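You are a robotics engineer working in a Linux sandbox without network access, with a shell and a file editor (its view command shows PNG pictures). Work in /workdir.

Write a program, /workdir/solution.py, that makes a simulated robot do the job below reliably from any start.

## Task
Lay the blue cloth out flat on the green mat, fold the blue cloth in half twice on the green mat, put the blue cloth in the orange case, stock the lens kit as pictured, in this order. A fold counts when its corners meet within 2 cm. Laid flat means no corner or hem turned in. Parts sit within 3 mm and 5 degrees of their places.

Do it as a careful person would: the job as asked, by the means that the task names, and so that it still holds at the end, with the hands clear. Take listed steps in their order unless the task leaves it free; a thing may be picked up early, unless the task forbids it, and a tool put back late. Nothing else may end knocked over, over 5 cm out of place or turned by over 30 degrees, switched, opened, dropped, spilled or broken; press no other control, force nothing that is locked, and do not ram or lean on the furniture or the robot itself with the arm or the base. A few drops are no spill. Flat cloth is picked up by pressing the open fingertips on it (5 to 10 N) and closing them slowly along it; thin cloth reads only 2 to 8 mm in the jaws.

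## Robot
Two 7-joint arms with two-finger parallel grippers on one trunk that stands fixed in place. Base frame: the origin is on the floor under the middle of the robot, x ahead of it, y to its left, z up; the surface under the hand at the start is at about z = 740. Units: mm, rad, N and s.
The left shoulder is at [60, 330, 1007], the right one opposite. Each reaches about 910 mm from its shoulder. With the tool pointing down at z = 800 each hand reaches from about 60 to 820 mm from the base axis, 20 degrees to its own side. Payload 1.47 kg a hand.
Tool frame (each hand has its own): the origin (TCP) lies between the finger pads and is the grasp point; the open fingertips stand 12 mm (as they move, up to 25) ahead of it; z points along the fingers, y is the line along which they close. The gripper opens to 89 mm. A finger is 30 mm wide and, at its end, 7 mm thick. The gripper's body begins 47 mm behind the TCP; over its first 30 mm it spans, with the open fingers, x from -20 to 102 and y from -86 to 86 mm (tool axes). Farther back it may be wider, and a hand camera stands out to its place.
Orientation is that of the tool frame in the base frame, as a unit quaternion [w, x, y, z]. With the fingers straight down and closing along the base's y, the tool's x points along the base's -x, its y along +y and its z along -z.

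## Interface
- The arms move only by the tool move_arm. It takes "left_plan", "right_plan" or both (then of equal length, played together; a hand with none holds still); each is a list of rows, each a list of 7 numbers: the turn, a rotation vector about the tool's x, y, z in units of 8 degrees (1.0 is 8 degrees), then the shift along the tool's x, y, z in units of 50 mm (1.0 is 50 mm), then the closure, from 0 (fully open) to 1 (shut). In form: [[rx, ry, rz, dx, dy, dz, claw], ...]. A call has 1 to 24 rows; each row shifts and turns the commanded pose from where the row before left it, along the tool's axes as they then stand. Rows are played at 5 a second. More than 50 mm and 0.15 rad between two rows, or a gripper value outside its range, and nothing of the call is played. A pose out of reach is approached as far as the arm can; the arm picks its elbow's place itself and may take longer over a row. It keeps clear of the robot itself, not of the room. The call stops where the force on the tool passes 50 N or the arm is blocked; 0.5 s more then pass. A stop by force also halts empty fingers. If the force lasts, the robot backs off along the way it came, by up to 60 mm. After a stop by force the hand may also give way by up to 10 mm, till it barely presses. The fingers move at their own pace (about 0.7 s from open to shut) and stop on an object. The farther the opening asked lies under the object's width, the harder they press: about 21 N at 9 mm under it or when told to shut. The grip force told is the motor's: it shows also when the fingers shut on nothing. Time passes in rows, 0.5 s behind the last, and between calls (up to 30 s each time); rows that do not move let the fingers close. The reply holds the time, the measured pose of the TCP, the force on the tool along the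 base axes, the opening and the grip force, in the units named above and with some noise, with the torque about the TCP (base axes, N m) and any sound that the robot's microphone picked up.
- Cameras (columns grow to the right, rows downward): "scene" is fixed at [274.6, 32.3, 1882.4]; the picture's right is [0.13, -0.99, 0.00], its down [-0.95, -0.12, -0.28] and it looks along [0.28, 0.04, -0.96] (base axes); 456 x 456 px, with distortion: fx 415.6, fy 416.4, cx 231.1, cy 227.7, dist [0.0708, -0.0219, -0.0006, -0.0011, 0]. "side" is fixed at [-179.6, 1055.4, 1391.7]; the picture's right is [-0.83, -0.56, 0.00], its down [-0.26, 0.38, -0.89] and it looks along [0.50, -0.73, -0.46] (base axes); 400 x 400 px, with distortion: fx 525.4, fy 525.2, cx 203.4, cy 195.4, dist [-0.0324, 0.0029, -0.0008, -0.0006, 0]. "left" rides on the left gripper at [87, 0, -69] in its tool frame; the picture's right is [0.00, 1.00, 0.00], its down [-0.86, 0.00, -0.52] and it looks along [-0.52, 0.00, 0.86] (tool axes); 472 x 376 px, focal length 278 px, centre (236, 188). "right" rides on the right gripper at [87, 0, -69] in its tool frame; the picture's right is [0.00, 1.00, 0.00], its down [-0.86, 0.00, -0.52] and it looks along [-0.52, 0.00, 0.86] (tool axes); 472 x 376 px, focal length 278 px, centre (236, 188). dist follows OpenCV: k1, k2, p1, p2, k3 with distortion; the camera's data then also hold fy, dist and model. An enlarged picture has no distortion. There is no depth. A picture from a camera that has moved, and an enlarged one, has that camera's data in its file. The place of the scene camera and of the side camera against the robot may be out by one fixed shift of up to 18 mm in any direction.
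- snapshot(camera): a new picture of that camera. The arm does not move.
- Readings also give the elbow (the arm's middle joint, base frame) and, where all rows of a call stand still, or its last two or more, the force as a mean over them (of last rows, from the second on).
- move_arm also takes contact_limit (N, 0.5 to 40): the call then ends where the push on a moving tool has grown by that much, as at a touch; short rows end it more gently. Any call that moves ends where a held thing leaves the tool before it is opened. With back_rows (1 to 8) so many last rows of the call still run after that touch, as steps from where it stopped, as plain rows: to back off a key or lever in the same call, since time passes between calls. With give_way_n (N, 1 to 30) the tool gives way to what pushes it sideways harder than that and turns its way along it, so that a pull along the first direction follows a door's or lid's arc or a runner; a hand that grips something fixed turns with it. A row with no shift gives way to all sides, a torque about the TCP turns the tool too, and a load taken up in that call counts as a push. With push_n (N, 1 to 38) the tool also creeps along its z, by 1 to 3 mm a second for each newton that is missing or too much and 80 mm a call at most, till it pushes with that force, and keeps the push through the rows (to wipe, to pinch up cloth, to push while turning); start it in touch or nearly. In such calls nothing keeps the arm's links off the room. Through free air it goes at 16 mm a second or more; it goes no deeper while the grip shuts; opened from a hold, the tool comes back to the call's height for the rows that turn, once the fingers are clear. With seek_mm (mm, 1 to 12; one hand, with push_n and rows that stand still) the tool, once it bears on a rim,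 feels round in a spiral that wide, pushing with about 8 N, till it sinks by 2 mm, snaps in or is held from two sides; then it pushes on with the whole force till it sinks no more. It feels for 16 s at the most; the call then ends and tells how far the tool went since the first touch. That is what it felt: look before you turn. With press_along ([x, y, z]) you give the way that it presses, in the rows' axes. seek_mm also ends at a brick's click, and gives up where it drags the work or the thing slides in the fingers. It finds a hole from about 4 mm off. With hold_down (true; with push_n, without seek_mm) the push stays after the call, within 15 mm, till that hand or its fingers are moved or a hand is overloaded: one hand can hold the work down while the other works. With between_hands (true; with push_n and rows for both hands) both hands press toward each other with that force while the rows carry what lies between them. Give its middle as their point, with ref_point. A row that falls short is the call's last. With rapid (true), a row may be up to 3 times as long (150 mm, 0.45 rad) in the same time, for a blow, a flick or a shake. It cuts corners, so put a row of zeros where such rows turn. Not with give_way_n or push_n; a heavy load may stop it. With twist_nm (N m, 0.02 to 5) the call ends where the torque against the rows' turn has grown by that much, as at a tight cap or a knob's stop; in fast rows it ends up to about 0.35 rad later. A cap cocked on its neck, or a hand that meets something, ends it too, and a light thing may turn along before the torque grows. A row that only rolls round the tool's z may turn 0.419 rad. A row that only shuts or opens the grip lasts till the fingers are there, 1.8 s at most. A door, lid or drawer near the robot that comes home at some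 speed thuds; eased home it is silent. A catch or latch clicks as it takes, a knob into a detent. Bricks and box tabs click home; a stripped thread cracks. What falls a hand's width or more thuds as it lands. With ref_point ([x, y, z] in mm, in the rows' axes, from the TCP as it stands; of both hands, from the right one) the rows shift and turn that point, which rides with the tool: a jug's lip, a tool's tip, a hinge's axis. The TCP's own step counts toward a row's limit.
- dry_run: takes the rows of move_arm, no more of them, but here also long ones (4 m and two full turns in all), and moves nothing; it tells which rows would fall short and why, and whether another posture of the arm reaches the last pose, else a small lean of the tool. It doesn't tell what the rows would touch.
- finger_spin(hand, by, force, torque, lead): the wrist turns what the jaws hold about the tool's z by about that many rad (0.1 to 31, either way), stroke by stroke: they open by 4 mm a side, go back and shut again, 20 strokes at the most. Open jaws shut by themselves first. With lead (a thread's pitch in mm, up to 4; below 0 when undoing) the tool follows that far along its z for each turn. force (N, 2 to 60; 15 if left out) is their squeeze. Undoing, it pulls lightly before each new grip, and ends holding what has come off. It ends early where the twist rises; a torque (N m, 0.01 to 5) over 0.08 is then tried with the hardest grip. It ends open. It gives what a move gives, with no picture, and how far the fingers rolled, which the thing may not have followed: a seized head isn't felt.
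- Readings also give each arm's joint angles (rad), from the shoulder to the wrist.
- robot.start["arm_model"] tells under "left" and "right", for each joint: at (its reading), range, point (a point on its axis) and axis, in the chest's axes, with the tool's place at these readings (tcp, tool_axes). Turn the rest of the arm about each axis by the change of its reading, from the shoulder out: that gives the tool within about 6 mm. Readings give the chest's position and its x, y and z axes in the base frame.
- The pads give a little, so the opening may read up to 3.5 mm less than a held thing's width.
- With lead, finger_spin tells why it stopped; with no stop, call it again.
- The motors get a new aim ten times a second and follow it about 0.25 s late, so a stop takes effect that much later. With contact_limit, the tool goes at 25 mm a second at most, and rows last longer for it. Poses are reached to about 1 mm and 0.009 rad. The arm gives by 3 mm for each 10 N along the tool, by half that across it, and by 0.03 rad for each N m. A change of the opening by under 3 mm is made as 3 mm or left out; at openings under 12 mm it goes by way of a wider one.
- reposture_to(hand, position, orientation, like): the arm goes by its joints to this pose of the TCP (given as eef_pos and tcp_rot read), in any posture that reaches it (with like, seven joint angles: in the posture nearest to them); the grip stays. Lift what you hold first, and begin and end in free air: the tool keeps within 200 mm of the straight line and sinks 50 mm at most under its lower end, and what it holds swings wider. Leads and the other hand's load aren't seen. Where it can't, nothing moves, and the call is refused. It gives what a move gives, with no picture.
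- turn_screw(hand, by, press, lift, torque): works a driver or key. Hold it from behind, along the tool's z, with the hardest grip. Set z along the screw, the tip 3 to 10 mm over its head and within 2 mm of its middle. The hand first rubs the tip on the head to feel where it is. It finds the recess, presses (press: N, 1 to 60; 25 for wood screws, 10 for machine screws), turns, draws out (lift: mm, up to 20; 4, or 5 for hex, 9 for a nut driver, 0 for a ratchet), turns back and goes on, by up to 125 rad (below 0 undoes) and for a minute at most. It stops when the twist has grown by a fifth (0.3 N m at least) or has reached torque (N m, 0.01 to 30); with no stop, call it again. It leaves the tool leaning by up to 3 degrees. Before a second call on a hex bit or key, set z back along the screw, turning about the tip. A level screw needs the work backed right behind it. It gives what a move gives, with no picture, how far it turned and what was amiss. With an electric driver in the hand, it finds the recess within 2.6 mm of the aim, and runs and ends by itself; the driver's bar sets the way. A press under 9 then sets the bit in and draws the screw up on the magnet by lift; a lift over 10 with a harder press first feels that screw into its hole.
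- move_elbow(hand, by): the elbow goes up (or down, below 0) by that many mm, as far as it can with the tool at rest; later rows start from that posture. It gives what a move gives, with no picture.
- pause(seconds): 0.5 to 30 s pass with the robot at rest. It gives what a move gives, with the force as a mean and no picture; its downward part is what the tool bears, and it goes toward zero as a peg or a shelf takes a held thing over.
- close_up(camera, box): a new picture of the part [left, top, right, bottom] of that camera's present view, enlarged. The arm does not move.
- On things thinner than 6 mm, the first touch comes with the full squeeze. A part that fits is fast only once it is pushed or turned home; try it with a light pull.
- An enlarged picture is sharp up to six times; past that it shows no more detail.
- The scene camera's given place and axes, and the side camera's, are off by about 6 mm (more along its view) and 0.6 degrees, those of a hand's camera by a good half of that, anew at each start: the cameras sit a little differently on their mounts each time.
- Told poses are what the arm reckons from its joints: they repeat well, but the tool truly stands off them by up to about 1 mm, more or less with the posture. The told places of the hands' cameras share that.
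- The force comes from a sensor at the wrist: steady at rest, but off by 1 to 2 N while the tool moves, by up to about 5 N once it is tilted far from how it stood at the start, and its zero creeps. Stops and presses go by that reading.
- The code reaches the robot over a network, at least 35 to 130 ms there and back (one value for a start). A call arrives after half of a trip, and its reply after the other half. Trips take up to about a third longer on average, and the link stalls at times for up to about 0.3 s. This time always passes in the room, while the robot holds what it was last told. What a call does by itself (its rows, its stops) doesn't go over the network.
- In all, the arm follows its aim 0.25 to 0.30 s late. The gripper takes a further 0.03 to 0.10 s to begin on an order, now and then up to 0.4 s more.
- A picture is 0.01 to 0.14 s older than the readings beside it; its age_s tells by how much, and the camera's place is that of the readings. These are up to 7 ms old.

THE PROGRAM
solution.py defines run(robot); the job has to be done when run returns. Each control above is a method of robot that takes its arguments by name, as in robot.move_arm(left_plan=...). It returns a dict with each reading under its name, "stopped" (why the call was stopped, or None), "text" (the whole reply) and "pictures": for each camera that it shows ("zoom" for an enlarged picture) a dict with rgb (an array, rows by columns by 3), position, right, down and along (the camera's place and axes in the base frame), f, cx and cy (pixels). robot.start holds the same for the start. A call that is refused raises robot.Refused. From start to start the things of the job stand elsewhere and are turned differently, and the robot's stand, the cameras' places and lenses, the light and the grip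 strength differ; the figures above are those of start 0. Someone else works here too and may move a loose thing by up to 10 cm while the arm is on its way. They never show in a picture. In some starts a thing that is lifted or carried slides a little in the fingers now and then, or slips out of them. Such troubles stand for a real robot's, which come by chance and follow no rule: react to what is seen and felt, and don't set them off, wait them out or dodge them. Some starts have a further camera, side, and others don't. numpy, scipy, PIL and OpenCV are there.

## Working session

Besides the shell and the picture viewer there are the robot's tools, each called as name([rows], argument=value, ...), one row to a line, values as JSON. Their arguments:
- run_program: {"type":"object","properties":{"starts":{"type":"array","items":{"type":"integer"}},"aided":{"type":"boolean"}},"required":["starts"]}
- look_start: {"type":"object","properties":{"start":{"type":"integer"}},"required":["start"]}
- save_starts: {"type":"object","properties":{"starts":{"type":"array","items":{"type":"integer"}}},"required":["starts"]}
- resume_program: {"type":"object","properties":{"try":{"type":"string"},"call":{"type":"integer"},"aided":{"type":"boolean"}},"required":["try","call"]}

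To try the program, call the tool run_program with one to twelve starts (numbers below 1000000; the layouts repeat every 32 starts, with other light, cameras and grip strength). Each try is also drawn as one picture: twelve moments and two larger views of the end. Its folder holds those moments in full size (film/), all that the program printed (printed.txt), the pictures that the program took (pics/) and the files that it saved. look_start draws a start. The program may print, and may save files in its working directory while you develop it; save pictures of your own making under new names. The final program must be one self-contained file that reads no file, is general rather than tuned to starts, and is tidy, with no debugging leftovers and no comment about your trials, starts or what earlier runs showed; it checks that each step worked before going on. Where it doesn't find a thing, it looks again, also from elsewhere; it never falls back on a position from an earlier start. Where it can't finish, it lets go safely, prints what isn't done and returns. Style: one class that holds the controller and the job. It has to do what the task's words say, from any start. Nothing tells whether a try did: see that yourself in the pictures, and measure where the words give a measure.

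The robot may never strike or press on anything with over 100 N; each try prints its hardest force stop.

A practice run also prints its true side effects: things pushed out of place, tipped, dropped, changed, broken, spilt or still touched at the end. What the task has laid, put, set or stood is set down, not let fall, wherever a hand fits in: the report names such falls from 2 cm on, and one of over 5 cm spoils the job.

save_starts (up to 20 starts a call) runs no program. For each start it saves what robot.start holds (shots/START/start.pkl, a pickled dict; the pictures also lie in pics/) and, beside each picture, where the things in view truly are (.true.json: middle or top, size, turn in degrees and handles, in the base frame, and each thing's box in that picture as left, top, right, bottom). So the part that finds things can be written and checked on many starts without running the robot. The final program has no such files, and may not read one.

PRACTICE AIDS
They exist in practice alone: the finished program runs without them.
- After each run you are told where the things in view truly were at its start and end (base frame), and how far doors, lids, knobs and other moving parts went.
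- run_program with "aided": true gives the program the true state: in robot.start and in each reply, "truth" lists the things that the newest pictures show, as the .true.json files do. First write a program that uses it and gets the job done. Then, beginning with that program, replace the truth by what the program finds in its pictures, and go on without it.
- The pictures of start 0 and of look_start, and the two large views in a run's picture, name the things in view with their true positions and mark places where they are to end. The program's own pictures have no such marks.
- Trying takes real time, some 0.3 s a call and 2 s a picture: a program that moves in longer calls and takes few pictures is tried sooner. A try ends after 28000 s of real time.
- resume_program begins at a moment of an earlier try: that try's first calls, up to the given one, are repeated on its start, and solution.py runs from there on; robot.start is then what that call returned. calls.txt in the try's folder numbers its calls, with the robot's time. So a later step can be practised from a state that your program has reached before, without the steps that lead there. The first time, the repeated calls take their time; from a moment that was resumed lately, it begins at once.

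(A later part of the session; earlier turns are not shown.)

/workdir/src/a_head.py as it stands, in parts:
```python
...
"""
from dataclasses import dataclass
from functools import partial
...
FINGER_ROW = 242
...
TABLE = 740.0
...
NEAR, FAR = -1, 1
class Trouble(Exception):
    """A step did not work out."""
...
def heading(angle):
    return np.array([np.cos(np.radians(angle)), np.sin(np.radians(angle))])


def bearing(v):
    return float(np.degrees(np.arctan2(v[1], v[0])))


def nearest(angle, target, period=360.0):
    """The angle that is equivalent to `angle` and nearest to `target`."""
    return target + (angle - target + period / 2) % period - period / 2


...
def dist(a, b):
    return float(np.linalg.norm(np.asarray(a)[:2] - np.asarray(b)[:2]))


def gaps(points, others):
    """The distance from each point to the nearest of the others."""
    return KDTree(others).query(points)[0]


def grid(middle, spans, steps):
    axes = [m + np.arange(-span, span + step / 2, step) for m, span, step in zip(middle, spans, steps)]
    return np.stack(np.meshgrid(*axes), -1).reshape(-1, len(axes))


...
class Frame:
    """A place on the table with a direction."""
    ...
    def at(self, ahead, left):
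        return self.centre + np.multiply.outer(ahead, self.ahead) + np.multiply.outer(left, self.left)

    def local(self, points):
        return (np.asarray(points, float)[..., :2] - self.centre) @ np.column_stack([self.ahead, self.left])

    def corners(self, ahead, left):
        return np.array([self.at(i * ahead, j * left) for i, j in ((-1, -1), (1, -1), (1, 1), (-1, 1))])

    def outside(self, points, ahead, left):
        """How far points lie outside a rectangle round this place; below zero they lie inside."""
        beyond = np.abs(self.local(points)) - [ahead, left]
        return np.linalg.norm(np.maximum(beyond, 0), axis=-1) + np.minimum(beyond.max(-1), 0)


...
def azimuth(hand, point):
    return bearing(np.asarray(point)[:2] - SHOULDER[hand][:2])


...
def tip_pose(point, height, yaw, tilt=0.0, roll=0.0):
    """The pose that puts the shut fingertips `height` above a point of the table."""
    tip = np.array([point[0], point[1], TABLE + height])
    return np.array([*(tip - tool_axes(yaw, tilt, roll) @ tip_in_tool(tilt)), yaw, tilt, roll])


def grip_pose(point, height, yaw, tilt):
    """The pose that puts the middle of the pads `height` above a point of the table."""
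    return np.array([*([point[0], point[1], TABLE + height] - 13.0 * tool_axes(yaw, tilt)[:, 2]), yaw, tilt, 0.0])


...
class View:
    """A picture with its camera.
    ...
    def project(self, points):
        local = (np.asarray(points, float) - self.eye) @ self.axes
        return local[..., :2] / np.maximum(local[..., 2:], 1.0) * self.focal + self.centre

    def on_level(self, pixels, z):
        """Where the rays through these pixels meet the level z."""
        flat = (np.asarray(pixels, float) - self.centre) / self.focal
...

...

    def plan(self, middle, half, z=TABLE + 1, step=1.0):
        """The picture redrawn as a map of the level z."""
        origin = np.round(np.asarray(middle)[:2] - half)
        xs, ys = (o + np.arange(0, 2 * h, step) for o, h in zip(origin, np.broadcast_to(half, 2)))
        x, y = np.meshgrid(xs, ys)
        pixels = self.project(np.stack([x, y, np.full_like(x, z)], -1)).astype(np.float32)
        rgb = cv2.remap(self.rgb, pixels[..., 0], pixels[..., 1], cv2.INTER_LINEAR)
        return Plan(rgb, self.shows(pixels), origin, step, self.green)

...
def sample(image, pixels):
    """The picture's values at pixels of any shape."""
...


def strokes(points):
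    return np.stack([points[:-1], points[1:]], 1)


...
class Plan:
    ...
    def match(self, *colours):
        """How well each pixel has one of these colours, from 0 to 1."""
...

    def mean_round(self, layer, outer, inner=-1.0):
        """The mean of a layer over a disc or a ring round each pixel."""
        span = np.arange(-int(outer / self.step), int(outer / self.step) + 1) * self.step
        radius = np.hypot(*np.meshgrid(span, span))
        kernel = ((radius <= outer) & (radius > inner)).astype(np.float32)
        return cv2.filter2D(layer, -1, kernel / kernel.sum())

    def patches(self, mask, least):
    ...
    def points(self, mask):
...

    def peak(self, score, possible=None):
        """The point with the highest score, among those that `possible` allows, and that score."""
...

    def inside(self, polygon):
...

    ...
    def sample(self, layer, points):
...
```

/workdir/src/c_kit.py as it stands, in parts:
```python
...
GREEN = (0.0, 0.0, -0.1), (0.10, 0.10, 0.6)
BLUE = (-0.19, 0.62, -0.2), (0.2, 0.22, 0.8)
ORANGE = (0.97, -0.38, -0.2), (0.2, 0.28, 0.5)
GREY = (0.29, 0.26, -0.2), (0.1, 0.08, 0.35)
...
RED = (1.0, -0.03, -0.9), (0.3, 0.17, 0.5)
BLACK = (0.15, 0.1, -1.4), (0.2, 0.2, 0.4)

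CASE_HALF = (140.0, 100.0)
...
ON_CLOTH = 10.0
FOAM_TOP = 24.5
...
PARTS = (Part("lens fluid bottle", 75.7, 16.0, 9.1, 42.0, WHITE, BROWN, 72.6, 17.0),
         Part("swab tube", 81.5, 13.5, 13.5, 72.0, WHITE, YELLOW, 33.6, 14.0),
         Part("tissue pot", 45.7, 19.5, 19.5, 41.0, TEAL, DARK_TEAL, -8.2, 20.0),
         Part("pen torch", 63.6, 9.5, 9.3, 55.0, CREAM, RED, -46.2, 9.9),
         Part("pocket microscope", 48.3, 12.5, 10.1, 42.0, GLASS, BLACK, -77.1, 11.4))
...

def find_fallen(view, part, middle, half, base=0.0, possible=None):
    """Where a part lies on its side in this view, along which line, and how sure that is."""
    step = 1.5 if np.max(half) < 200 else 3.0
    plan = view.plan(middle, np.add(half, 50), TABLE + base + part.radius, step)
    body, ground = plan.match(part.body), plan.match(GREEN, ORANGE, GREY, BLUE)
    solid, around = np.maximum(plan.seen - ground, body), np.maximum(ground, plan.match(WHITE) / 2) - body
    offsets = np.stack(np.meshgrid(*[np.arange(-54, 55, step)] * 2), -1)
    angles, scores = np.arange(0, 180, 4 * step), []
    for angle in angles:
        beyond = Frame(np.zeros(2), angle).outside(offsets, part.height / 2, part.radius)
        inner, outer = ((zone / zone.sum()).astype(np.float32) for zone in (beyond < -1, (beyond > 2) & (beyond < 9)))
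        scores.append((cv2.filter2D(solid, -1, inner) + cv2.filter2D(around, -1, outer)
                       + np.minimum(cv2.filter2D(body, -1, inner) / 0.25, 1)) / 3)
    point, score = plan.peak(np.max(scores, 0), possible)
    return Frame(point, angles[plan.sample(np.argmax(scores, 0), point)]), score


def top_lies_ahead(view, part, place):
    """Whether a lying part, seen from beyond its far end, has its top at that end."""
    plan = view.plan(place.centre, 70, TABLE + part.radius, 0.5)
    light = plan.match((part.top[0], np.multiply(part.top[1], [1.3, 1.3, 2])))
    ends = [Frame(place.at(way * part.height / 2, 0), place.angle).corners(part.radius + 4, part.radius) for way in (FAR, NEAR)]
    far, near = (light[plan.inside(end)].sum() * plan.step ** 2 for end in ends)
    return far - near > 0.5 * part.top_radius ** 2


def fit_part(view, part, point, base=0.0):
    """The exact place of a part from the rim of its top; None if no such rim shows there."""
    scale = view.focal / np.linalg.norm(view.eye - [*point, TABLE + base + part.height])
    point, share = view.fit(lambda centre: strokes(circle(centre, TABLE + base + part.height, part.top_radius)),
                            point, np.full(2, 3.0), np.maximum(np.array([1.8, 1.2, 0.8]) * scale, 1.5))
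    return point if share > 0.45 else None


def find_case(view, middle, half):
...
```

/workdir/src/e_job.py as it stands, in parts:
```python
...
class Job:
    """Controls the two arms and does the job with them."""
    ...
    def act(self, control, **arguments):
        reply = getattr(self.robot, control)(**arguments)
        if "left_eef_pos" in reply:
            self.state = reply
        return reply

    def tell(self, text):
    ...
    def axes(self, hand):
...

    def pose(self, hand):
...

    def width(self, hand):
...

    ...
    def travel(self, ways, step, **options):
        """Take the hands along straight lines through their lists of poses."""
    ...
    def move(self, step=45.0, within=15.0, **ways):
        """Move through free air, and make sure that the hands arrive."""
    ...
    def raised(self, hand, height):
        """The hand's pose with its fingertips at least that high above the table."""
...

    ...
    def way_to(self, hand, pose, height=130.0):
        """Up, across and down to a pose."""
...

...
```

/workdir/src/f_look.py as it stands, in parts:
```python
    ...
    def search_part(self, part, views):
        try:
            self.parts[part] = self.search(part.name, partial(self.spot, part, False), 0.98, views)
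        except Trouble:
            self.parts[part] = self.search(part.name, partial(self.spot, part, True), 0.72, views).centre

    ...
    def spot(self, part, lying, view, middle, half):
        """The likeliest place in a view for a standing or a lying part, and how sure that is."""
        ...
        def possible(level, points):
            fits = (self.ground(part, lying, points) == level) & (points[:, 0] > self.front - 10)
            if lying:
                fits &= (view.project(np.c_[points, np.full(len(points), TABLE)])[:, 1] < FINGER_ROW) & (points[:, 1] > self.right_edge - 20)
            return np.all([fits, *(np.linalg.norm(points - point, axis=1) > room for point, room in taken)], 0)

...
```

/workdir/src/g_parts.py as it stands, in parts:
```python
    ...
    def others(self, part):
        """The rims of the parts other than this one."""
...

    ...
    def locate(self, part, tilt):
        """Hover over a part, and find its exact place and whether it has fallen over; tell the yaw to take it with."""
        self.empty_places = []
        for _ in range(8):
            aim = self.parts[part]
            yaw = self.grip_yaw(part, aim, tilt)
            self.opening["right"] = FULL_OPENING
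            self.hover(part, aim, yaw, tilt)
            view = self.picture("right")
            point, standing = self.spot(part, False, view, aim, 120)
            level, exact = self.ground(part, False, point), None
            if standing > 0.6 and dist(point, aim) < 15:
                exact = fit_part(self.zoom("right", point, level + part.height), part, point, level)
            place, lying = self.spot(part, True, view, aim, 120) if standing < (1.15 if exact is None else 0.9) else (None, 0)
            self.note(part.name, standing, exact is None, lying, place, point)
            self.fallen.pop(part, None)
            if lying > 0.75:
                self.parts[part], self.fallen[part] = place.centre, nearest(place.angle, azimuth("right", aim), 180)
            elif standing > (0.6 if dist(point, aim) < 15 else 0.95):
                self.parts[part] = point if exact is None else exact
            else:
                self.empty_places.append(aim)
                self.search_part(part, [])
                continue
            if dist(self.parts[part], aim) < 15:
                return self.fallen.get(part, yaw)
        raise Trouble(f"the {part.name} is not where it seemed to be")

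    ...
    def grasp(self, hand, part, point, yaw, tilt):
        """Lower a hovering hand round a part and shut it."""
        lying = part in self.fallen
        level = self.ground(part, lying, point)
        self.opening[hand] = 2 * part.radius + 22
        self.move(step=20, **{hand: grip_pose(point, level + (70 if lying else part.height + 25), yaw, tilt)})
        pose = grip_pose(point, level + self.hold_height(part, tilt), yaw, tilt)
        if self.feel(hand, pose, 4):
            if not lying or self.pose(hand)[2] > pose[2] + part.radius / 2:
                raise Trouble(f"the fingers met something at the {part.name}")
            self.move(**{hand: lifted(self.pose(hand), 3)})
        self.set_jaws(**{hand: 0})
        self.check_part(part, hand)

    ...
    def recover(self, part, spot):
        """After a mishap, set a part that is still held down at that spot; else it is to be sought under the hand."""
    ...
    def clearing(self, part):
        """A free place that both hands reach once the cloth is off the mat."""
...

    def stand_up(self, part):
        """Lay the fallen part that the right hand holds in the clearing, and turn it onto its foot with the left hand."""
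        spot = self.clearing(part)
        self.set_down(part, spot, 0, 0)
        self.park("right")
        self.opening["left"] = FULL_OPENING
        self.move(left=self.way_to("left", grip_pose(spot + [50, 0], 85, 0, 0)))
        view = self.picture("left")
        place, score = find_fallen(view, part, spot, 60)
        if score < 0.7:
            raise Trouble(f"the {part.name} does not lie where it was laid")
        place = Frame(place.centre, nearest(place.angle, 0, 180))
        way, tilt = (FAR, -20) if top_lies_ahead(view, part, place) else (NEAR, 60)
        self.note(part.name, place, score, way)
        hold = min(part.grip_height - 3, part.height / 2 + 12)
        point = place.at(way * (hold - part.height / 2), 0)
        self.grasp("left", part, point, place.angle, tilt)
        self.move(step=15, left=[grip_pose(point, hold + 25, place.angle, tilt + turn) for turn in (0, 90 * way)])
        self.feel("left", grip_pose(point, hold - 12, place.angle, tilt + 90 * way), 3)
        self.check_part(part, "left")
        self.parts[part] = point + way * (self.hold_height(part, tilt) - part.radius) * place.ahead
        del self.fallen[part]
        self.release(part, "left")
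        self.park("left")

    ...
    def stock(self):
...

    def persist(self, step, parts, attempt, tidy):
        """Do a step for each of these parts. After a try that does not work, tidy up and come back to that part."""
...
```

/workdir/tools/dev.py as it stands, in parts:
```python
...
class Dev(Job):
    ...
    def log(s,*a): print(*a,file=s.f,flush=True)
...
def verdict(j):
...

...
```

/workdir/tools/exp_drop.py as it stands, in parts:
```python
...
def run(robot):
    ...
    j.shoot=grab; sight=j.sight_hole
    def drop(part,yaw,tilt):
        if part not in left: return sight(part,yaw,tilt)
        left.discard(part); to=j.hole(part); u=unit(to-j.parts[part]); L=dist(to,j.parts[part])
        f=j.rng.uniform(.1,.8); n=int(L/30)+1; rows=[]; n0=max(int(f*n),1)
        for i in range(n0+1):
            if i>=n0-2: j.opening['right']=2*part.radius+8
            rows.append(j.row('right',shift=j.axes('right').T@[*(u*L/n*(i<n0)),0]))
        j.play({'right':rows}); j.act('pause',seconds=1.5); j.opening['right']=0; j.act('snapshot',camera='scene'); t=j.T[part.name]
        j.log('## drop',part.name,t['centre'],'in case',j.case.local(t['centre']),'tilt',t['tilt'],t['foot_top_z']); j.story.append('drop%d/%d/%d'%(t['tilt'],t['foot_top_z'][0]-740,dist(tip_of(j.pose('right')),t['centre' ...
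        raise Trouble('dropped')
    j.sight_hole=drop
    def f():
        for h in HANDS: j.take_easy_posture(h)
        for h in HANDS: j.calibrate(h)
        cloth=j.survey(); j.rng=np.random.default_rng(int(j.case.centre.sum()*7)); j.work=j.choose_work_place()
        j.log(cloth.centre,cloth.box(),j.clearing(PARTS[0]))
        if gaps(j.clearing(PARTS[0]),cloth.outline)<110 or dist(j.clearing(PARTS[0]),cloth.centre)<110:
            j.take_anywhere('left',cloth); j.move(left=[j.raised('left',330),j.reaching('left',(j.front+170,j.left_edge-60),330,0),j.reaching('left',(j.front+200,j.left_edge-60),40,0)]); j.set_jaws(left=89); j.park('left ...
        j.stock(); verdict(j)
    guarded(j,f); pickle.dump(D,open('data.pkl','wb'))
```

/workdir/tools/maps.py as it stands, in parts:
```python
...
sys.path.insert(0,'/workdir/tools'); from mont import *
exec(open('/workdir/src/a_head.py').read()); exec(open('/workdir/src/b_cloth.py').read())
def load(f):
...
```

View /workdir/view/a.png

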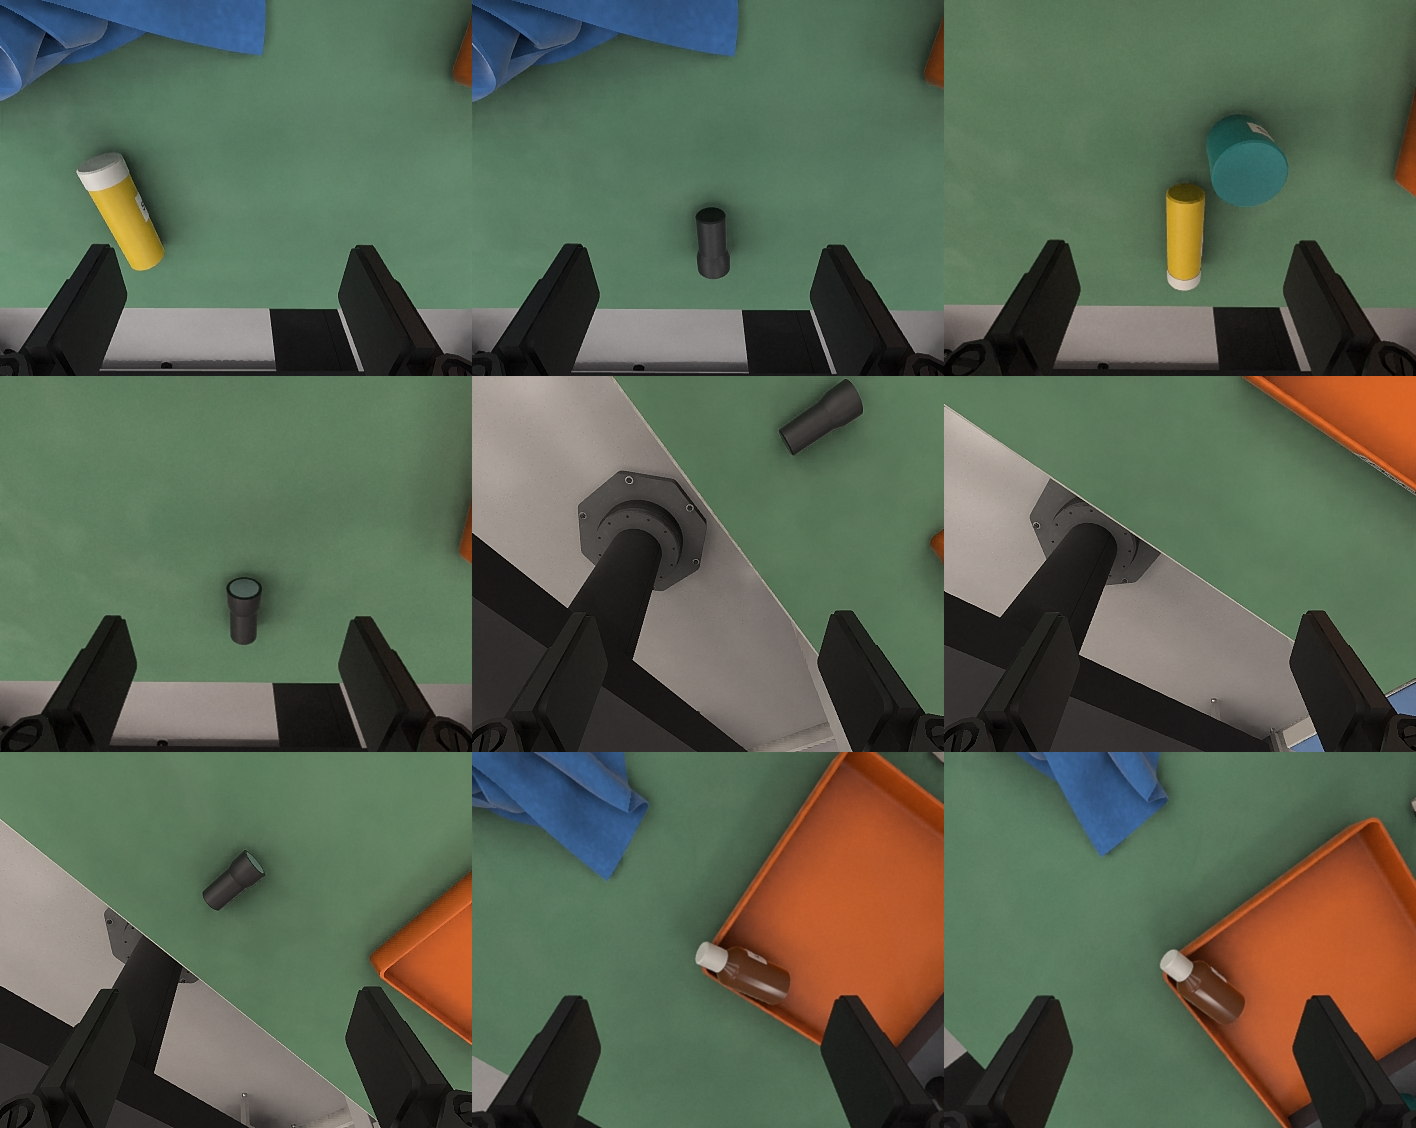

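```bash
cd /workdir; cat > tools/t_fall.py <<'EOF'
exec(open('/workdir/tools/maps.py').read())
exec(''.join(open('/workdir/src/'+f).read() for f in ('c_kit.py','e_job.py','f_look.py','g_parts.py')))
class R: start={}
def views(runs):
    for r in runs:
        for n,w,p in pickle.load(open(f'/workdir/runs/{r}/data.pkl','rb')):
            if p['rgb'].shape==(376,472,3) and w in('locate','stand_up','overview'): yield r,n,w,p,View(p,*p['cam'])
def job(p):
    j=Job(R); T=p['truth']; c=T['lens kit case']; j.case=Frame(np.array(c['centre'][:2]),c['yaw']); j.front,j.right_edge,j.left_edge=415,-420,540
    j.parts={q:np.array(T[q.name]['centre'][:2]) for q in PARTS if q.name in T}; return j
if __name__=='__main__':
  seen=set()
  for r,n,w,p,v in views(sys.argv[1:]):
    j=job(p); mid=v.on_level(np.array([236,140.]),740)
    for q in j.parts:
        t=p['truth'][q.name]; px=v.project(t['centre']); vis=30<px[0]<440 and 20<px[1]<260
        key=(r,q.name,tuple(np.round(v.eye/40)),tuple(np.round(np.array(t['centre'])/20)),round(bearing(v.axes[:,2])/30))
        if t['tilt']<45 or key in seen: continue
        seen.add(key); half=120 if w!='overview' else (260,400)
        a=j.spot(q,True,v,t['centre'][:2],10) if vis else None
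        if a: 
            j.empty_places=[]; 
        j.empty_places=[np.array(t['centre'][:2])+d for d in grid((0,0),(15,15),(15,15))]; b=j.spot(q,True,v,mid,half); j.empty_places=[]
        print(r[-2:],n,w[:3],q.name[-5:],t['centre'][:2],'true %.2f e%.0f a%.0f'%(a[1],dist(a[0].centre,t['centre']),nearest(a[0].angle-t['yaw']-90,0,180)) if a else '-','false %.2f'%b[1],b[0].centre)
EOF
python3 - <<'EOF'
import sys; sys.argv=['x']; __name__='m'
exec(open('/workdir/tools/t_fall.py').read())
for r,n,w,p,v in views(['096_start28','096_start21']):
    t=p['truth'].get('pocket microscope')
    if not t or t['tilt']<45: continue
    px=v.project(t['centre'])
    if not(30<px[0]<440 and 20<px[1]<290) or n%3: continue
    pl=v.plan(t['centre'],6,752); T=np.log((pl.rgb.reshape(-1,3)+4.)/(v.green+4)); T=np.c_[T[:,0]-T[:,1],T[:,2]-T[:,1],T.mean(1)]
    print(r,n,np.round(np.percentile(T,[10,90],0).T,2).tolist())
EOF
```

```text
096_start21 219 [[0.28, 0.32], [0.17, 0.24], [-1.2, -0.67]]
096_start21 222 [[0.28, 0.33], [0.19, 0.24], [-1.2, -0.72]]
096_start21 246 [[0.28, 0.31], [0.2, 0.23], [-0.7, -0.37]]
096_start21 264 [[0.25, 0.31], [0.2, 0.23], [-1.13, -0.52]]
096_start21 267 [[0.27, 0.3], [0.19, 0.23], [-1.02, -0.45]]
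096_start21 273 [[0.26, 0.3], [0.2, 0.23], [-0.99, -0.42]]
096_start21 279 [[0.28, 0.31], [0.2, 0.24], [-0.7, -0.35]]
096_start21 378 [[0.28, 0.31], [0.21, 0.23], [-0.69, -0.33]]
096_start21 384 [[0.28, 0.31], [0.2, 0.24], [-0.75, -0.39]]
096_start21 387 [[0.28, 0.31], [0.2, 0.23], [-0.62, -0.42]]
096_start21 393 [[0.27, 0.3], [0.2, 0.24], [-1.06, -0.5]]
096_start21 396 [[0.28, 0.3], [0.21, 0.23], [-0.9, -0.37]]
096_start21 402 [[0.25, 0.31], [0.19, 0.23], [-1.0, -0.42]]
096_start21 408 [[0.28, 0.31], [0.2, 0.24], [-0.75, -0.4]]
096_start21 411 [[0.28, 0.31], [0.21, 0.23], [-0.68, -0.46]]
096_start21 414 [[0.25, 0.3], [0.18, 0.24], [-1.05, -0.46]]
096_start21 417 [[0.27, 0.3], [0.2, 0.23], [-0.94, -0.42]]
096_start21 423 [[0.27, 0.31], [0.2, 0.24], [-0.94, -0.38]]
```

```bash
cd /workdir; python3 - <<'EOF'
p='src/c_kit.py'; s=open(p).read()
a=s.index('def find_fallen('); b=s.index('def fit_part(')
s=s[:a]+'''def find_fallen(view, part, middle, half, base=0.0, possible=None):
    """Where a part lies on its side in this view, along which line, and how sure that is."""
    step = 1.5 if np.max(half) < 200 else 3.0
    plan = view.without_fingers().plan(middle, np.add(half, 50), TABLE + base + part.radius, step)
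    body, ground = plan.match(part.body), plan.match(*{0.0: [GREEN], ON_CLOTH: [BLUE, ORANGE], FOAM_TOP: [GREY]}[base])
    solid = np.maximum(plan.seen - np.maximum(ground, plan.match(GREEN, BLUE, ORANGE)), body)
    around = np.maximum(ground, 0.7 * (plan.seen - body)) - 0.5 * body * (1 - ground)
    offsets = np.stack(np.meshgrid(*[np.arange(-54, 55, step)] * 2), -1)
    angles, scores = np.arange(0, 180, 4 * step), []
    for angle in angles:
        beyond = Frame(np.zeros(2), angle).outside(offsets, part.height / 2, part.radius)
        along, across = np.moveaxis(Frame(np.zeros(2), angle).local(offsets), -1, 0)
        ring = (beyond > 3) & (beyond < 10)
        sides = [along > part.height / 2, -along > part.height / 2, across > part.radius, -across > part.radius]
        free = [mean_over(around, ring & side) for side in sides]
        scores.append((mean_over(solid, beyond < -1) + np.mean(free, 0) + np.min(free, 0) + 1) / 4
                      * np.minimum(mean_over(body, beyond < -1) / 0.25, 1))
    point, score = plan.peak(np.max(scores, 0), possible)
    return Frame(point, angles[plan.sample(np.argmax(scores, 0), point)]), score


def top_lies_ahead(view, part, place):
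    """Whether a lying part, seen from beyond its far end, has its top at that end. A flared top shows by its width."""
    plan = view.plan(place.centre, 70, TABLE + part.radius, 0.5)
    if part.body == BLACK:
        sign, reach, least = 1 - plan.match(GREEN), 0.28, 0.0
    else:
        sign, reach, least = plan.match((part.top[0], np.multiply(part.top[1], [1.3, 1.3, 2]))), 0.5, 0.5 * part.top_radius ** 2
    ends = [Frame(place.at(way * reach * part.height, 0), place.angle).corners(reach * 20, part.radius + 3) for way in (FAR, NEAR)]
    far, near = (sign[plan.inside(end)].sum() * plan.step ** 2 for end in ends)
    return far - near > least


'''+s[b:]
s=s.replace("BLACK = (0.15, 0.1, -1.4), (0.2, 0.2, 0.4)","BLACK = (0.24, 0.17, -1.1), (0.14, 0.13, 0.6)")
open(p,'w').write(s)
p='src/a_head.py'; s=open(p).read()
s=s.replace('''    def plan(self, middle, half''','''    def without_fingers(self):
        """The same view with the open fingers painted over in the mat's colour."""
        view = copy(self)
        view.rgb = self.rgb.copy()
        view.rgb[FINGER_ROW - 12:, :145] = view.rgb[FINGER_ROW - 12:, -145:] = self.green
        return view

    def plan(self, middle, half''')
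s=s.replace("from dataclasses","from copy import copy\nfrom dataclasses")
s=s.replace('''        kernel = ((radius <= outer) & (radius > inner)).astype(np.float32)
        return cv2.filter2D(layer, -1, kernel / kernel.sum())
''','''        return mean_over(layer, (radius <= outer) & (radius > inner))
''')
s=s.replace('''def strokes(points):''','''def mean_over(layer, zone):
    """The mean of a layer over a zone round each pixel."""
    return cv2.filter2D(layer.astype(np.float32), -1, (zone / zone.sum()).astype(np.float32))


def strokes(points):''')
open(p,'w').write(s)
p='src/f_look.py'; s=open(p).read()
s=s.replace('''            fits = (self.ground(part, lying, points) == level) & (points[:, 0] > self.front - 10)
            if lying:
                fits &= (view.project(np.c_[points, np.full(len(points), TABLE)])[:, 1] < FINGER_ROW) & (points[:, 1] > self.right_edge - 20)
''','''            fits = (self.ground(part, lying, points) == level) & (points > [self.front + 5, self.right_edge - 90 * (not lying)]).all(1)
''')
open(p,'w').write(s)
EOF
time python3 tools/t_fall.py 096_start28 096_start21
```

```text
28 39 loc ottle [634.0, 34.0] true 0.80 e2 a29 false 0.40 [639.   -5.5]
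28 42 loc ottle [634.0, 34.0] true 0.53 e6 a11 false 0.31 [644.5  -6. ]
28 57 loc ottle [631.0, 30.0] - false 0.24 [ 502.  -217.5]
28 73 loc ottle [631.0, 30.0] - false 0.32 [ 726. -177.]
28 73 loc  tube [677.0, -149.0] true 0.87 e2 a2 false 0.80 [ 634.5 -141. ]
28 76 loc ottle [631.0, 30.0] - false 0.23 [ 746.5 -176. ]
28 76 loc  tube [677.0, -149.0] true 0.87 e3 a2 false 0.80 [ 632.5 -140. ]
28 89 sta ottle [631.0, 30.0] - false 0.08 [601.5  67.5]
28 89 sta  tube [527.0, 248.0] true 0.91 e5 a6 false 0.70 [486.  241.5]
28 100 loc ottle [631.0, 30.0] - false 0.00 [518.5 232.5]
28 118 loc ottle [631.0, 30.0] - false 0.15 [ 516.5 -227. ]
28 134 loc ottle [631.0, 30.0] - false 0.29 [ 613. -170.]
28 155 loc ottle [631.0, 30.0] - false 0.18 [ 495.5 -210. ]
28 171 loc ottle [631.0, 30.0] - false 0.20 [ 500.5 -209. ]
28 192 loc ottle [631.0, 30.0] - false 0.00 [ 302. -513.]
28 208 loc ottle [631.0, 30.0] - false 0.05 [ 609. -191.]
28 208 loc scope [477.0, -297.0] true 0.95 e3 a-15 false 0.54 [ 436.5 -291.5]
28 211 loc ottle [631.0, 30.0] - false 0.00 [ 235. -313.]
28 211 loc scope [477.0, -297.0] - false 0.37 [ 421.  -104.5]
28 214 loc ottle [631.0, 30.0] - false 0.00 [ 304. -461.]
28 214 loc scope [477.0, -297.0] true 0.99 e2 a-3 false 0.58 [ 421.  -225.5]
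28 217 loc ottle [631.0, 30.0] - false 0.00 [ 232. -374.]
28 217 loc scope [477.0, -297.0] true 1.00 e0 a-3 false 0.39 [ 421. -164.]
28 233 sta scope [502.0, 171.0] true 0.90 e8 a-7 false 0.65 [462. 160.]
28 244 loc ottle [631.0, 30.0] - false 0.12 [598.5  63. ]
28 266 loc ottle [631.0, 30.0] true 0.51 e5 a16 false 0.31 [628. -11.]
28 277 loc ottle [633.0, 32.0] true 0.57 e5 a7 false 0.33 [637.   -8.5]
28 289 loc ottle [636.0, 32.0] true 0.81 e5 a16 false 0.49 [644.5  -8. ]
28 301 loc ottle [630.0, 28.0] true 0.53 e5 a13 false 0.32 [622.5 -11. ]
28 312 loc ottle [632.0, 30.0] true 0.45 e7 a4 false 0.28 [629.  -10.5]
21 84 loc  tube [456.0, -163.0] true 0.92 e4 a-5 false 0.71 [ 496.5 -160. ]
21 87 loc  tube [456.0, -163.0] true 0.93 e2 a-5 false 0.71 [ 495.5 -156.5]
21 100 sta  tube [505.0, 168.0] true 0.94 e2 a0 false 0.82 [545. 146.]
21 219 loc scope [503.0, -209.0] true 1.00 e0 a3 false 0.59 [ 495.5 -383. ]
21 235 sta scope [505.0, 170.0] true 0.94 e3 a-4 false 0.60 [421.  140.5]
21 246 loc scope [505.0, 170.0] true 1.00 e2 a-4 false 0.53 [421.5 190. ]
21 249 loc scope [505.0, 170.0] - false 0.52 [421.5  40.5]
21 252 loc scope [505.0, 170.0] - false 0.41 [421.  -35.5]
21 255 loc scope [505.0, 170.0] - false 0.65 [ 441.  -380.5]
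21 258 loc scope [505.0, 170.0] - false 0.55 [ 443. -373.]
21 264 ove scope [505.0, 170.0] true 1.00 e2 a-4 false 0.88 [ 623. -207.]
21 267 ove scope [505.0, 170.0] true 1.00 e2 a-4 false 0.86 [ 617. -194.]
21 270 ove scope [505.0, 170.0] - false 0.86 [ 620. -213.]
21 273 ove scope [505.0, 170.0] true 1.00 e2 a-4 false 0.85 [ 672. -220.]
21 276 ove scope [505.0, 170.0] - false 0.86 [ 682. -221.]
21 282 loc scope [505.0, 170.0] - false 0.55 [421.5  33. ]
21 298 loc scope [505.0, 170.0] true 0.92 e2 a-16 false 0.36 [545. 168.]
21 301 loc scope [505.0, 170.0] - false 0.47 [421.5   3.5]
21 310 ove scope [505.0, 170.0] - false 0.87 [ 624. -213.]
21 347 loc scope [505.0, 170.0] - false 0.56 [421.5  37.5]
21 353 loc scope [505.0, 170.0] - false 0.56 [421.   37.5]
21 402 ove scope [505.0, 170.0] true 1.00 e2 a-4 false 0.85 [ 699. -215.]
real	1m29.516s
user	1m29.162s
sys	0m0.503s
```

```bash
cd /workdir; python3 - <<'EOF'
p='src/c_kit.py'; s=open(p).read()
s=s.replace('''    point, score = plan.peak(np.max(scores, 0), possible)
    return Frame(point, angles[plan.sample(np.argmax(scores, 0), point)]), score
''','''    point, score = plan.peak(np.max(scores, 0), possible)
    like_shadow = part.body == BLACK and base == FOAM_TOP
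    return Frame(point, angles[plan.sample(np.argmax(scores, 0), point)]), score * (0.8 if like_shadow else 1)
''')
open(p,'w').write(s)
p='src/g_parts.py'; s=open(p).read()
s=s.replace("            if lying > 0.75:\n","            if lying > (0.75, 0.75, 0.45)[self.mishaps[part] % 3]:\n")
s=s.replace("if not lying or self.pose(hand)[2] > pose[2] + part.radius / 2:","if not lying or self.pose(hand)[2] > pose[2] + 1.5 * part.radius:")
s=s.replace("find_fallen(view, part, spot, 60)","find_fallen(view, part, spot, 100)")
s=s.replace("grip_pose(spot + [50, 0], 85, 0, 0)","grip_pose(spot + [30, 0], 95, 0, 0)")
open(p,'w').write(s)
p='src/f_look.py'; s=open(p).read()
s=s.replace("partial(self.spot, part, True), 0.72, views","partial(self.spot, part, True), 0.6, views")
open(p,'w').write(s)
p='src/e_job.py'; s=open(p).read()
s=s.replace('''        reply = getattr(self.robot, control)(**arguments)
''','''        try:
            reply = getattr(self.robot, control)(**arguments)
        except self.robot.Refused as refusal:
            raise Trouble(f"{control} was refused ({refusal})") from None
''')
open(p,'w').write(s)

s=open('tools/exp_drop.py').read()
a=s.index("    def drop("); b=s.index("    def f():")
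s=s[:a]+'''    def knock(part):
        p=j.parts[part]; o=j.others(part); ways=[heading(a) for a in range(0,360,15)]
        def room(u): L=p+np.outer(np.arange(-40,110,10),u); L2=L[np.linalg.norm(L-p,axis=1)>25]; return min(gaps(L2,o).min(),j.case.outside(L,*CASE_HALF).min()+10,L[:,0].min()-j.front+10,L[:,1].min()-j.right_edge)
        u=max(ways,key=room); yaw=nearest(bearing(u)+90,azimuth('right',p),180); j.opening['right']=0
        j.move(right=j.way_to('right',tip_pose(p-(part.radius+14)*u,part.height-9,yaw)),step=30)
        j.travel({'right':[tip_pose(p+(part.height*.55)*u,part.height-12,yaw)]},22); j.move(right=j.raised('right',130)); j.act('pause',seconds=1); j.act('snapshot',camera='scene'); t=j.T[part.name]
        j.log('## drop',part.name,t['centre'],t['tilt']); j.story.append('k%d'%t['tilt'])
'''+s[b:]
s=s.replace("j.stock(); verdict(j)","P=[PARTS[0],PARTS[2],PARTS[3],PARTS[4]]\n        for p in P: knock(p)\n        j.persist('x',P,j.seat,lambda part: j.recover(part,j.clearing(part))); verdict(j)")
open('tools/exp_knock.py','w').write(s)
EOF
python3 - <<'EOF'
import sys; sys.argv=['x']; __name__='m'
exec(open('/workdir/tools/t_fall.py').read())
for r,n,w,p,v in views(['096_start28','096_start21']):
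    if w!='stand_up': continue
    for q in PARTS:
        if p['truth'].get(q.name,{}).get('tilt',0)>80:
            F,sc=find_fallen(v,q,(505,170),100); F=Frame(F.centre,nearest(F.angle,0,180)); print(r,n,q.name,F,sc,top_lies_ahead(v,q,F))
EOF
tools/mk.sh tools/exp_knock.py
```

```text
096_start28 89 swab tube Frame(centre=array([523., 245.]), angle=np.float64(24.0)) 0.9093866348266602 True
096_start28 233 pocket microscope Frame(centre=array([494.5, 170. ]), angle=np.float64(0.0)) 0.9054455161094666 False
096_start21 100 swab tube Frame(centre=array([506.5, 170. ]), angle=np.float64(0.0)) 0.9362342953681946 False
096_start21 235 pocket microscope Frame(centre=array([502., 170.]), angle=np.float64(0.0)) 0.9438420534133911 True
```

run_program(starts=[28,20], aided=true)

```text
start 28: the program ran to its end; ended at 265 s after 153 calls; force stops 0; side effects: none; picture: runs/097_start28/film.png
truly, at the start (base frame, mm): blue cloth middle [668.0, 263.0, 759.0], its own corners [[644.0, 357.0, 744.0], [619.0, 271.0, 741.0], [624.0, 161.0, 741.0], [740.0, 272.0, 743.0]], 24% lying open; green mat top [725.0, 55.0, 740.0], turned 90.0 degrees; orange case top [713.0, -42.0, 744.0], turned 91.0 degrees; lens kit case middle [714.0, -80.0, 754.0], turned -89.0 degrees; lens fluid bottle middle [602.0, 108.0, 778.0], turned -160.0 degrees; swab tube middle [564.0, -150.0, 781.0], turned -90.0 degrees; tissue pot middle [446.0, -151.0, 763.0], turned -82.0 degrees; pen torch middle [518.0, -207.0, 772.0], turned 63.0 degrees; pocket microscope middle [475.0, -344.0, 764.0], turned 133.0 degrees
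truly, at the end (base frame, mm): blue cloth middle [668.0, 263.0, 759.0], its own corners [[644.0, 357.0, 744.0], [619.0, 271.0, 741.0], [624.0, 161.0, 741.0], [740.0, 272.0, 743.0]], 24% lying open; green mat top [725.0, 55.0, 740.0], turned 90.0 degrees; orange case top [713.0, -42.0, 744.0], turned 91.0 degrees; lens kit case middle [714.0, -80.0, 754.0], turned -89.0 degrees; lens fluid bottle middle [647.0, 136.0, 756.0], turned 102.0 degrees; swab tube middle [564.0, -150.0, 781.0], turned -90.0 degrees; tissue pot middle [708.0, -179.0, 767.0], turned -111.0 degrees; pen torch middle [525.0, -246.0, 749.0], turned 11.0 degrees; pocket microscope middle [469.0, -312.0, 752.0], turned -176.0 degrees; leaflet middle [938.0, -166.0, 873.0], turned -93.0 degrees
e e k90 k0 k89 k87 s ! s ! s s ! s ! Trouble('the right hand did not get to [ 767. -179.  908.]') 214s

start 20: the program ran to its end; ended at 563 s after 322 calls; force stops 0; side effects: none; picture: runs/097_start20/film.png
truly, at the start (base frame, mm): blue cloth middle [656.0, 285.0, 761.0], its own corners [[631.0, 374.0, 743.0], [607.0, 278.0, 741.0], [615.0, 165.0, 741.0], [748.0, 311.0, 740.0]], 24% lying open; green mat top [675.0, 155.0, 740.0], turned 90.0 degrees; orange case top [610.0, -70.0, 744.0], turned 78.0 degrees; lens kit case middle [601.0, -108.0, 754.0], turned -102.0 degrees; lens fluid bottle middle [411.0, -100.0, 778.0], turned 58.0 degrees; swab tube middle [615.0, 140.0, 781.0], turned -153.0 degrees; tissue pot middle [431.0, -221.0, 763.0], turned 43.0 degrees; pen torch middle [427.0, -290.0, 772.0], turned -109.0 degrees; pocket microscope middle [413.0, -20.0, 764.0], turned -89.0 degrees; leaflet middle [871.0, -56.0, 873.0], turned -85.0 degrees
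truly, at the end (base frame, mm): blue cloth middle [656.0, 285.0, 761.0], its own corners [[631.0, 374.0, 743.0], [607.0, 278.0, 741.0], [615.0, 165.0, 741.0], [748.0, 311.0, 740.0]], 24% lying open; green mat top [675.0, 155.0, 740.0], turned 90.0 degrees; orange case top [610.0, -70.0, 744.0], turned 78.0 degrees; lens kit case middle [601.0, -108.0, 754.0], turned -102.0 degrees; lens fluid bottle middle [507.0, 157.0, 756.0], turned -88.0 degrees; swab tube middle [615.0, 140.0, 781.0], turned -153.0 degrees; tissue pot middle [573.0, -202.0, 767.0], turned -27.0 degrees; pen torch middle [464.0, -295.0, 749.0], turned -98.0 degrees; pocket microscope middle [505.0, 24.0, 763.0], turned 88.0 degrees; guide frame middle [585.0, -570.0, 745.0], turned -94.0 degrees
e e k90 k0 k89 k87 s U m ! s U m ! s s ! s ! s U m ! s U m ! s U m ! e s U m ! s ! s ! s ! s ! s U m ! Trouble('x did not work for the lens fluid bottle and the pen torch and the pocket microscope') 451s
```

```bash
cd /workdir; for s in 28 20; do echo == $s; grep -E '^## (note|TELL|drop)' runs/097_start$s/log.txt | cut -c1-200 | sed 's/Frame(centre=array//; s/np.float64//g; s/## note//; s/lens fluid //; s/pocket //' | head -50; done; grep -n -B8 -m2 TELL runs/097_start28/log.txt | cut -c1-220;  python3 - <<'EOF'
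import pickle,cv2,numpy as np
D=pickle.load(open(f'runs/097_start20/data.pkl','rb')); ims=[p['rgb'][60:320,86:386] for n,w,p in D if w=='stand_up']; print([n for n,w,p in D if w=='stand_up'])
ims+=[ims[0]*0]*(8-len(ims)); cv2.imwrite('view/a.png',np.vstack([np.hstack(ims[i:i+4]) for i in (0,4)])[...,::-1])
EOF
```

```text
== 28
## drop bottle [654.0, 119.0, 756.0] 90
## drop tissue pot [446.0, -97.0, 763.0] 0
## drop pen torch [525.0, -246.0, 749.0] 89
## drop microscope [469.0, -312.0, 752.0] 87
 bottle 1.1 True 0.66 ([652., 117.]), angle=(6.0)) [641. 135.] TRUE [654.0, 119.0, 756.0] 90 -77.0
 bottle 1.18 True 0 None [658. 137.] TRUE [654.0, 119.0, 756.0] 90 -77.0
 bottle 1.2 False 0 None [662. 137.] TRUE [654.0, 119.0, 756.0] 90 -77.0
## TELL x: the bottle is not in the fingers.
 bottle 0.97 False 0 None [657. 140.] TRUE [650.0, 124.0, 756.0] 90 100.0
## TELL x: the bottle is not in the fingers.
 tissue pot 1.47 True 0 None [447. -97.] TRUE [446.0, -97.0, 763.0] 0 -83.0
 tissue pot 1.43 False 0 None [447. -97.] TRUE [446.0, -97.0, 763.0] 0 -83.0
 pen torch 0.03 True 0.68 ([ 526., -244.]), angle=(102.0)) [ 564. -129.] TRUE [525.0, -246.0, 749.0] 89 11.0
 pen torch 0.04 True 0.7 ([ 526. , -243.5]), angle=(102.0)) [ 571. -128.] TRUE [525.0, -246.0, 749.0] 89 11.0
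 pen torch 0.35 True 0.89 ([ 769., -173.]), angle=(6.0)) [ 881. -268.] TRUE [525.0, -246.0, 749.0] 89 11.0
 pen torch 0.42 True 0.9 ([ 771.5, -176.5]), angle=(0.0)) [ 888. -171.] TRUE [525.0, -246.0, 749.0] 89 11.0
## TELL x: the right hand did not get to [ 772. -176.  848.].
 pen torch 0.53 True 0.92 ([ 771.5, -178. ]), angle=(0.0)) [ 891. -172.] TRUE [525.0, -246.0, 749.0] 89 11.0
## TELL x: the pen torch is not in the fingers.
== 20
## drop bottle [445.0, -59.0, 756.0] 90
## drop tissue pot [473.0, -262.0, 763.0] 0
## drop pen torch [464.0, -295.0, 749.0] 89
## drop microscope [441.0, -3.0, 752.0] 87
 bottle 0.91 True 0.92 ([441.5, -62. ]), angle=(48.0)) [470. -42.] TRUE [445.0, -59.0, 756.0] 90 141.0
 bottle 0.93 True 0.92 ([443. , -62.5]), angle=(54.0)) [476. -57.] TRUE [445.0, -59.0, 756.0] 90 141.0
 bottle ([493. , 160.5]), angle=(0.0)) 0.93 1 TRUE [508.0, 161.0, 756.0] 90 92.0
## TELL x: the bottle is not in the fingers.
 bottle 0.87 True 0.96 ([506. , 152.5]), angle=(0.0)) [544. 172.] TRUE [508.0, 153.0, 756.0] 90 91.0
 bottle ([491.5, 159. ]), angle=(0.0)) 0.91 1 TRUE [507.0, 161.0, 756.0] 90 90.0
## TELL x: the bottle is not in the fingers.
 tissue pot 1.48 True 0 None [ 474. -260.] TRUE [473.0, -262.0, 763.0] 0 44.0
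 tissue pot 1.48 False 0 None [ 474. -260.] TRUE [473.0, -262.0, 763.0] 0 44.0
 pen torch 0.0 True 0.5 ([ 485.5, -172. ]), angle=(144.0)) [ 491. -290.] TRUE [464.0, -295.0, 749.0] 89 -98.0
 pen torch 0.0 True 0.9 ([ 633.5, -209.5]), angle=(168.0)) [ 622. -174.] TRUE [464.0, -295.0, 749.0] 89 -98.0
## TELL x: the pen torch is not in the fingers.
 pen torch 0.0 True 0.92 ([ 636.5, -216. ]), angle=(168.0)) [ 514. -328.] TRUE [464.0, -295.0, 749.0] 89 -98.0
## TELL x: the pen torch is not in the fingers.
 microscope 0.0 True 0.99 ([441.5,  -3.5]), angle=(30.0)) [ 516. -138.] TRUE [441.0, -3.0, 752.0] 87 -60.0
 microscope 0.0 True 0.98 ([441.5,  -3. ]), angle=(30.0)) [390. -10.] TRUE [441.0, -3.0, 752.0] 87 -60.0
 microscope ([496. ,  27.5]), angle=(36.0)) 0.89 1 TRUE [504.0, 26.0, 763.0] 49 -124.0
## TELL x: the fingers met something at the microscope.
 microscope 0.02 True 0.99 ([498.5,  54. ]), angle=(42.0)) [407. 124.] TRUE [496.0, 56.0, 752.0] 87 130.0
 microscope 0.01 True 1.0 ([497.5,  55. ]), angle=(42.0)) [406. 156.] TRUE [496.0, 56.0, 752.0] 87 130.0
 microscope ([355., -28.]), angle=(0.0)) 0.74 -1 TRUE [505.0, 23.0, 763.0] 46 89.0
## TELL x: the microscope is not in the fingers.
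 bottle 0.86 True 0.97 ([504.5, 143.5]), angle=(0.0)) [543. 166.] TRUE [507.0, 144.0, 756.0] 90 91.0
 bottle 0.87 True 0.96 ([505. , 143.5]), angle=(0.0)) [544. 161.] TRUE [507.0, 144.0, 756.0] 90 91.0
 bottle ([491.5, 160. ]), angle=(0.0)) 0.93 1 TRUE [506.0, 161.0, 756.0] 90 90.0
## TELL x: the bottle is not in the fingers.
 bottle 0.87 True 0.82 ([500., 149.]), angle=(0.0)) [543. 169.] TRUE [507.0, 149.0, 756.0] 90 90.0
 bottle ([497.5, 163. ]), angle=(0.0)) 0.94 1 TRUE [511.0, 164.0, 756.0] 90 90.0
## TELL x: the bottle is not in the fingers.
 pen torch 0.0 True 0.91 ([ 635.5, -212. ]), angle=(168.0)) [ 516. -336.] TRUE [464.0, -295.0, 749.0] 89 -98.0
## TELL x: the pen torch is not in the fingers.
 pen torch 0.0 True 0.91 ([ 637.5, -215.5]), angle=(168.0)) [ 515. -332.] TRUE [464.0, -295.0, 749.0] 89 -98.0
## TELL x: the pen torch is not in the fingers.
 microscope 1.13 True 0.89 ([506. ,  25.5]), angle=(36.0)) [525.  25.] TRUE [505.0, 23.0, 763.0] 46 89.0
## TELL x: the fingers met something at the microscope.
 microscope 1.13 True 0.89 ([504.,  24.]), angle=(36.0)) [525.  26.] TRUE [505.0, 24.0, 763.0] 46 89.0
## TELL x: the fingers met something at the microscope.
 bottle 1.04 True 0.97 ([509., 152.]), angle=(0.0)) [522. 175.] TRUE [512.0, 151.0, 756.0] 90 87.0
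 bottle ([493., 163.]), angle=(0.0)) 0.94 1 TRUE [507.0, 163.0, 756.0] 90 88.0
## TELL x: the bottle is not in the fingers.
49-## note lens fluid bottle 1.18 True 0 None [658. 137.] TRUE [654.0, 119.0, 756.0] 90 -77.0
50-48 t94 move<hover<locate R[652, 131, 127, 38, 15, 0] F[0, 0, 0] w88.8 q[0.8, 1.0, -0.3, 0.3, -0.1] 
51-50 snapshot [[644, 357, 744], [619, 271, 741], [624, 161, 741], [740, 272, 743]] 0.24 797.0
52-52 close_up [[644, 357, 744], [619, 271, 741], [624, 161, 741], [740, 272, 743]] 0.24 797.0
53-## note lens fluid bottle 1.2 False 0 None [662. 137.] TRUE [654.0, 119.0, 756.0] 90 -77.0
54-53 t98 move<grasp<pick R[657, 131, 87, 38, 15, 0] F[0, 0, 0] w53.6 q[0.8, 1.0, -0.3, 0.3, -0.1] 
55-54 t101 feel<grasp<pick R[656, 131, 26, 38, 15, 0] F[0, 0, 0] w53.6 q[0.8, 1.1, -0.3, 0.3, -0.1] 
56-55 t103 set_jaws<grasp<pick R[658, 132, 32, 38, 15, 0] F[1, 0, 5] w0.0 q[0.8, 1.1, -0.3, 0.3, -0.1] 
57:## TELL x: the lens fluid bottle is not in the fingers.
--
62-## seat
63-60 t109 move<hover<locate R[652, 127, 128, 38, 20, 0] F[0, 0, 0] w88.8 q[0.8, 0.8, -0.3, 0.3, -0.1] 
64-62 snapshot [[644, 357, 744], [619, 271, 741], [624, 161, 741], [740, 272, 743]] 0.24 797.0
65-64 close_up [[644, 357, 744], [619, 271, 741], [624, 161, 741], [740, 272, 743]] 0.24 797.0
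66-## note lens fluid bottle 0.97 False 0 None [657. 140.] TRUE [650.0, 124.0, 756.0] 90 100.0
67-65 t114 move<grasp<pick R[653, 134, 85, 37, 20, 0] F[0, 0, 0] w54.0 q[0.8, 0.9, -0.3, 0.3, -0.1] 
68-66 t117 feel<grasp<pick R[652, 135, 26, 38, 20, 0] F[0, 0, 0] w54.0 q[0.8, 1.0, -0.2, 0.3, -0.1] 
69-67 t118 set_jaws<grasp<pick R[653, 135, 32, 38, 20, 0] F[0, 0, 5] w0.0 q[0.8, 1.0, -0.2, 0.3, -0.2] 
70:## TELL x: the lens fluid bottle is not in the fingers.
[59, 84, 171, 197, 224, 250, 313]
```

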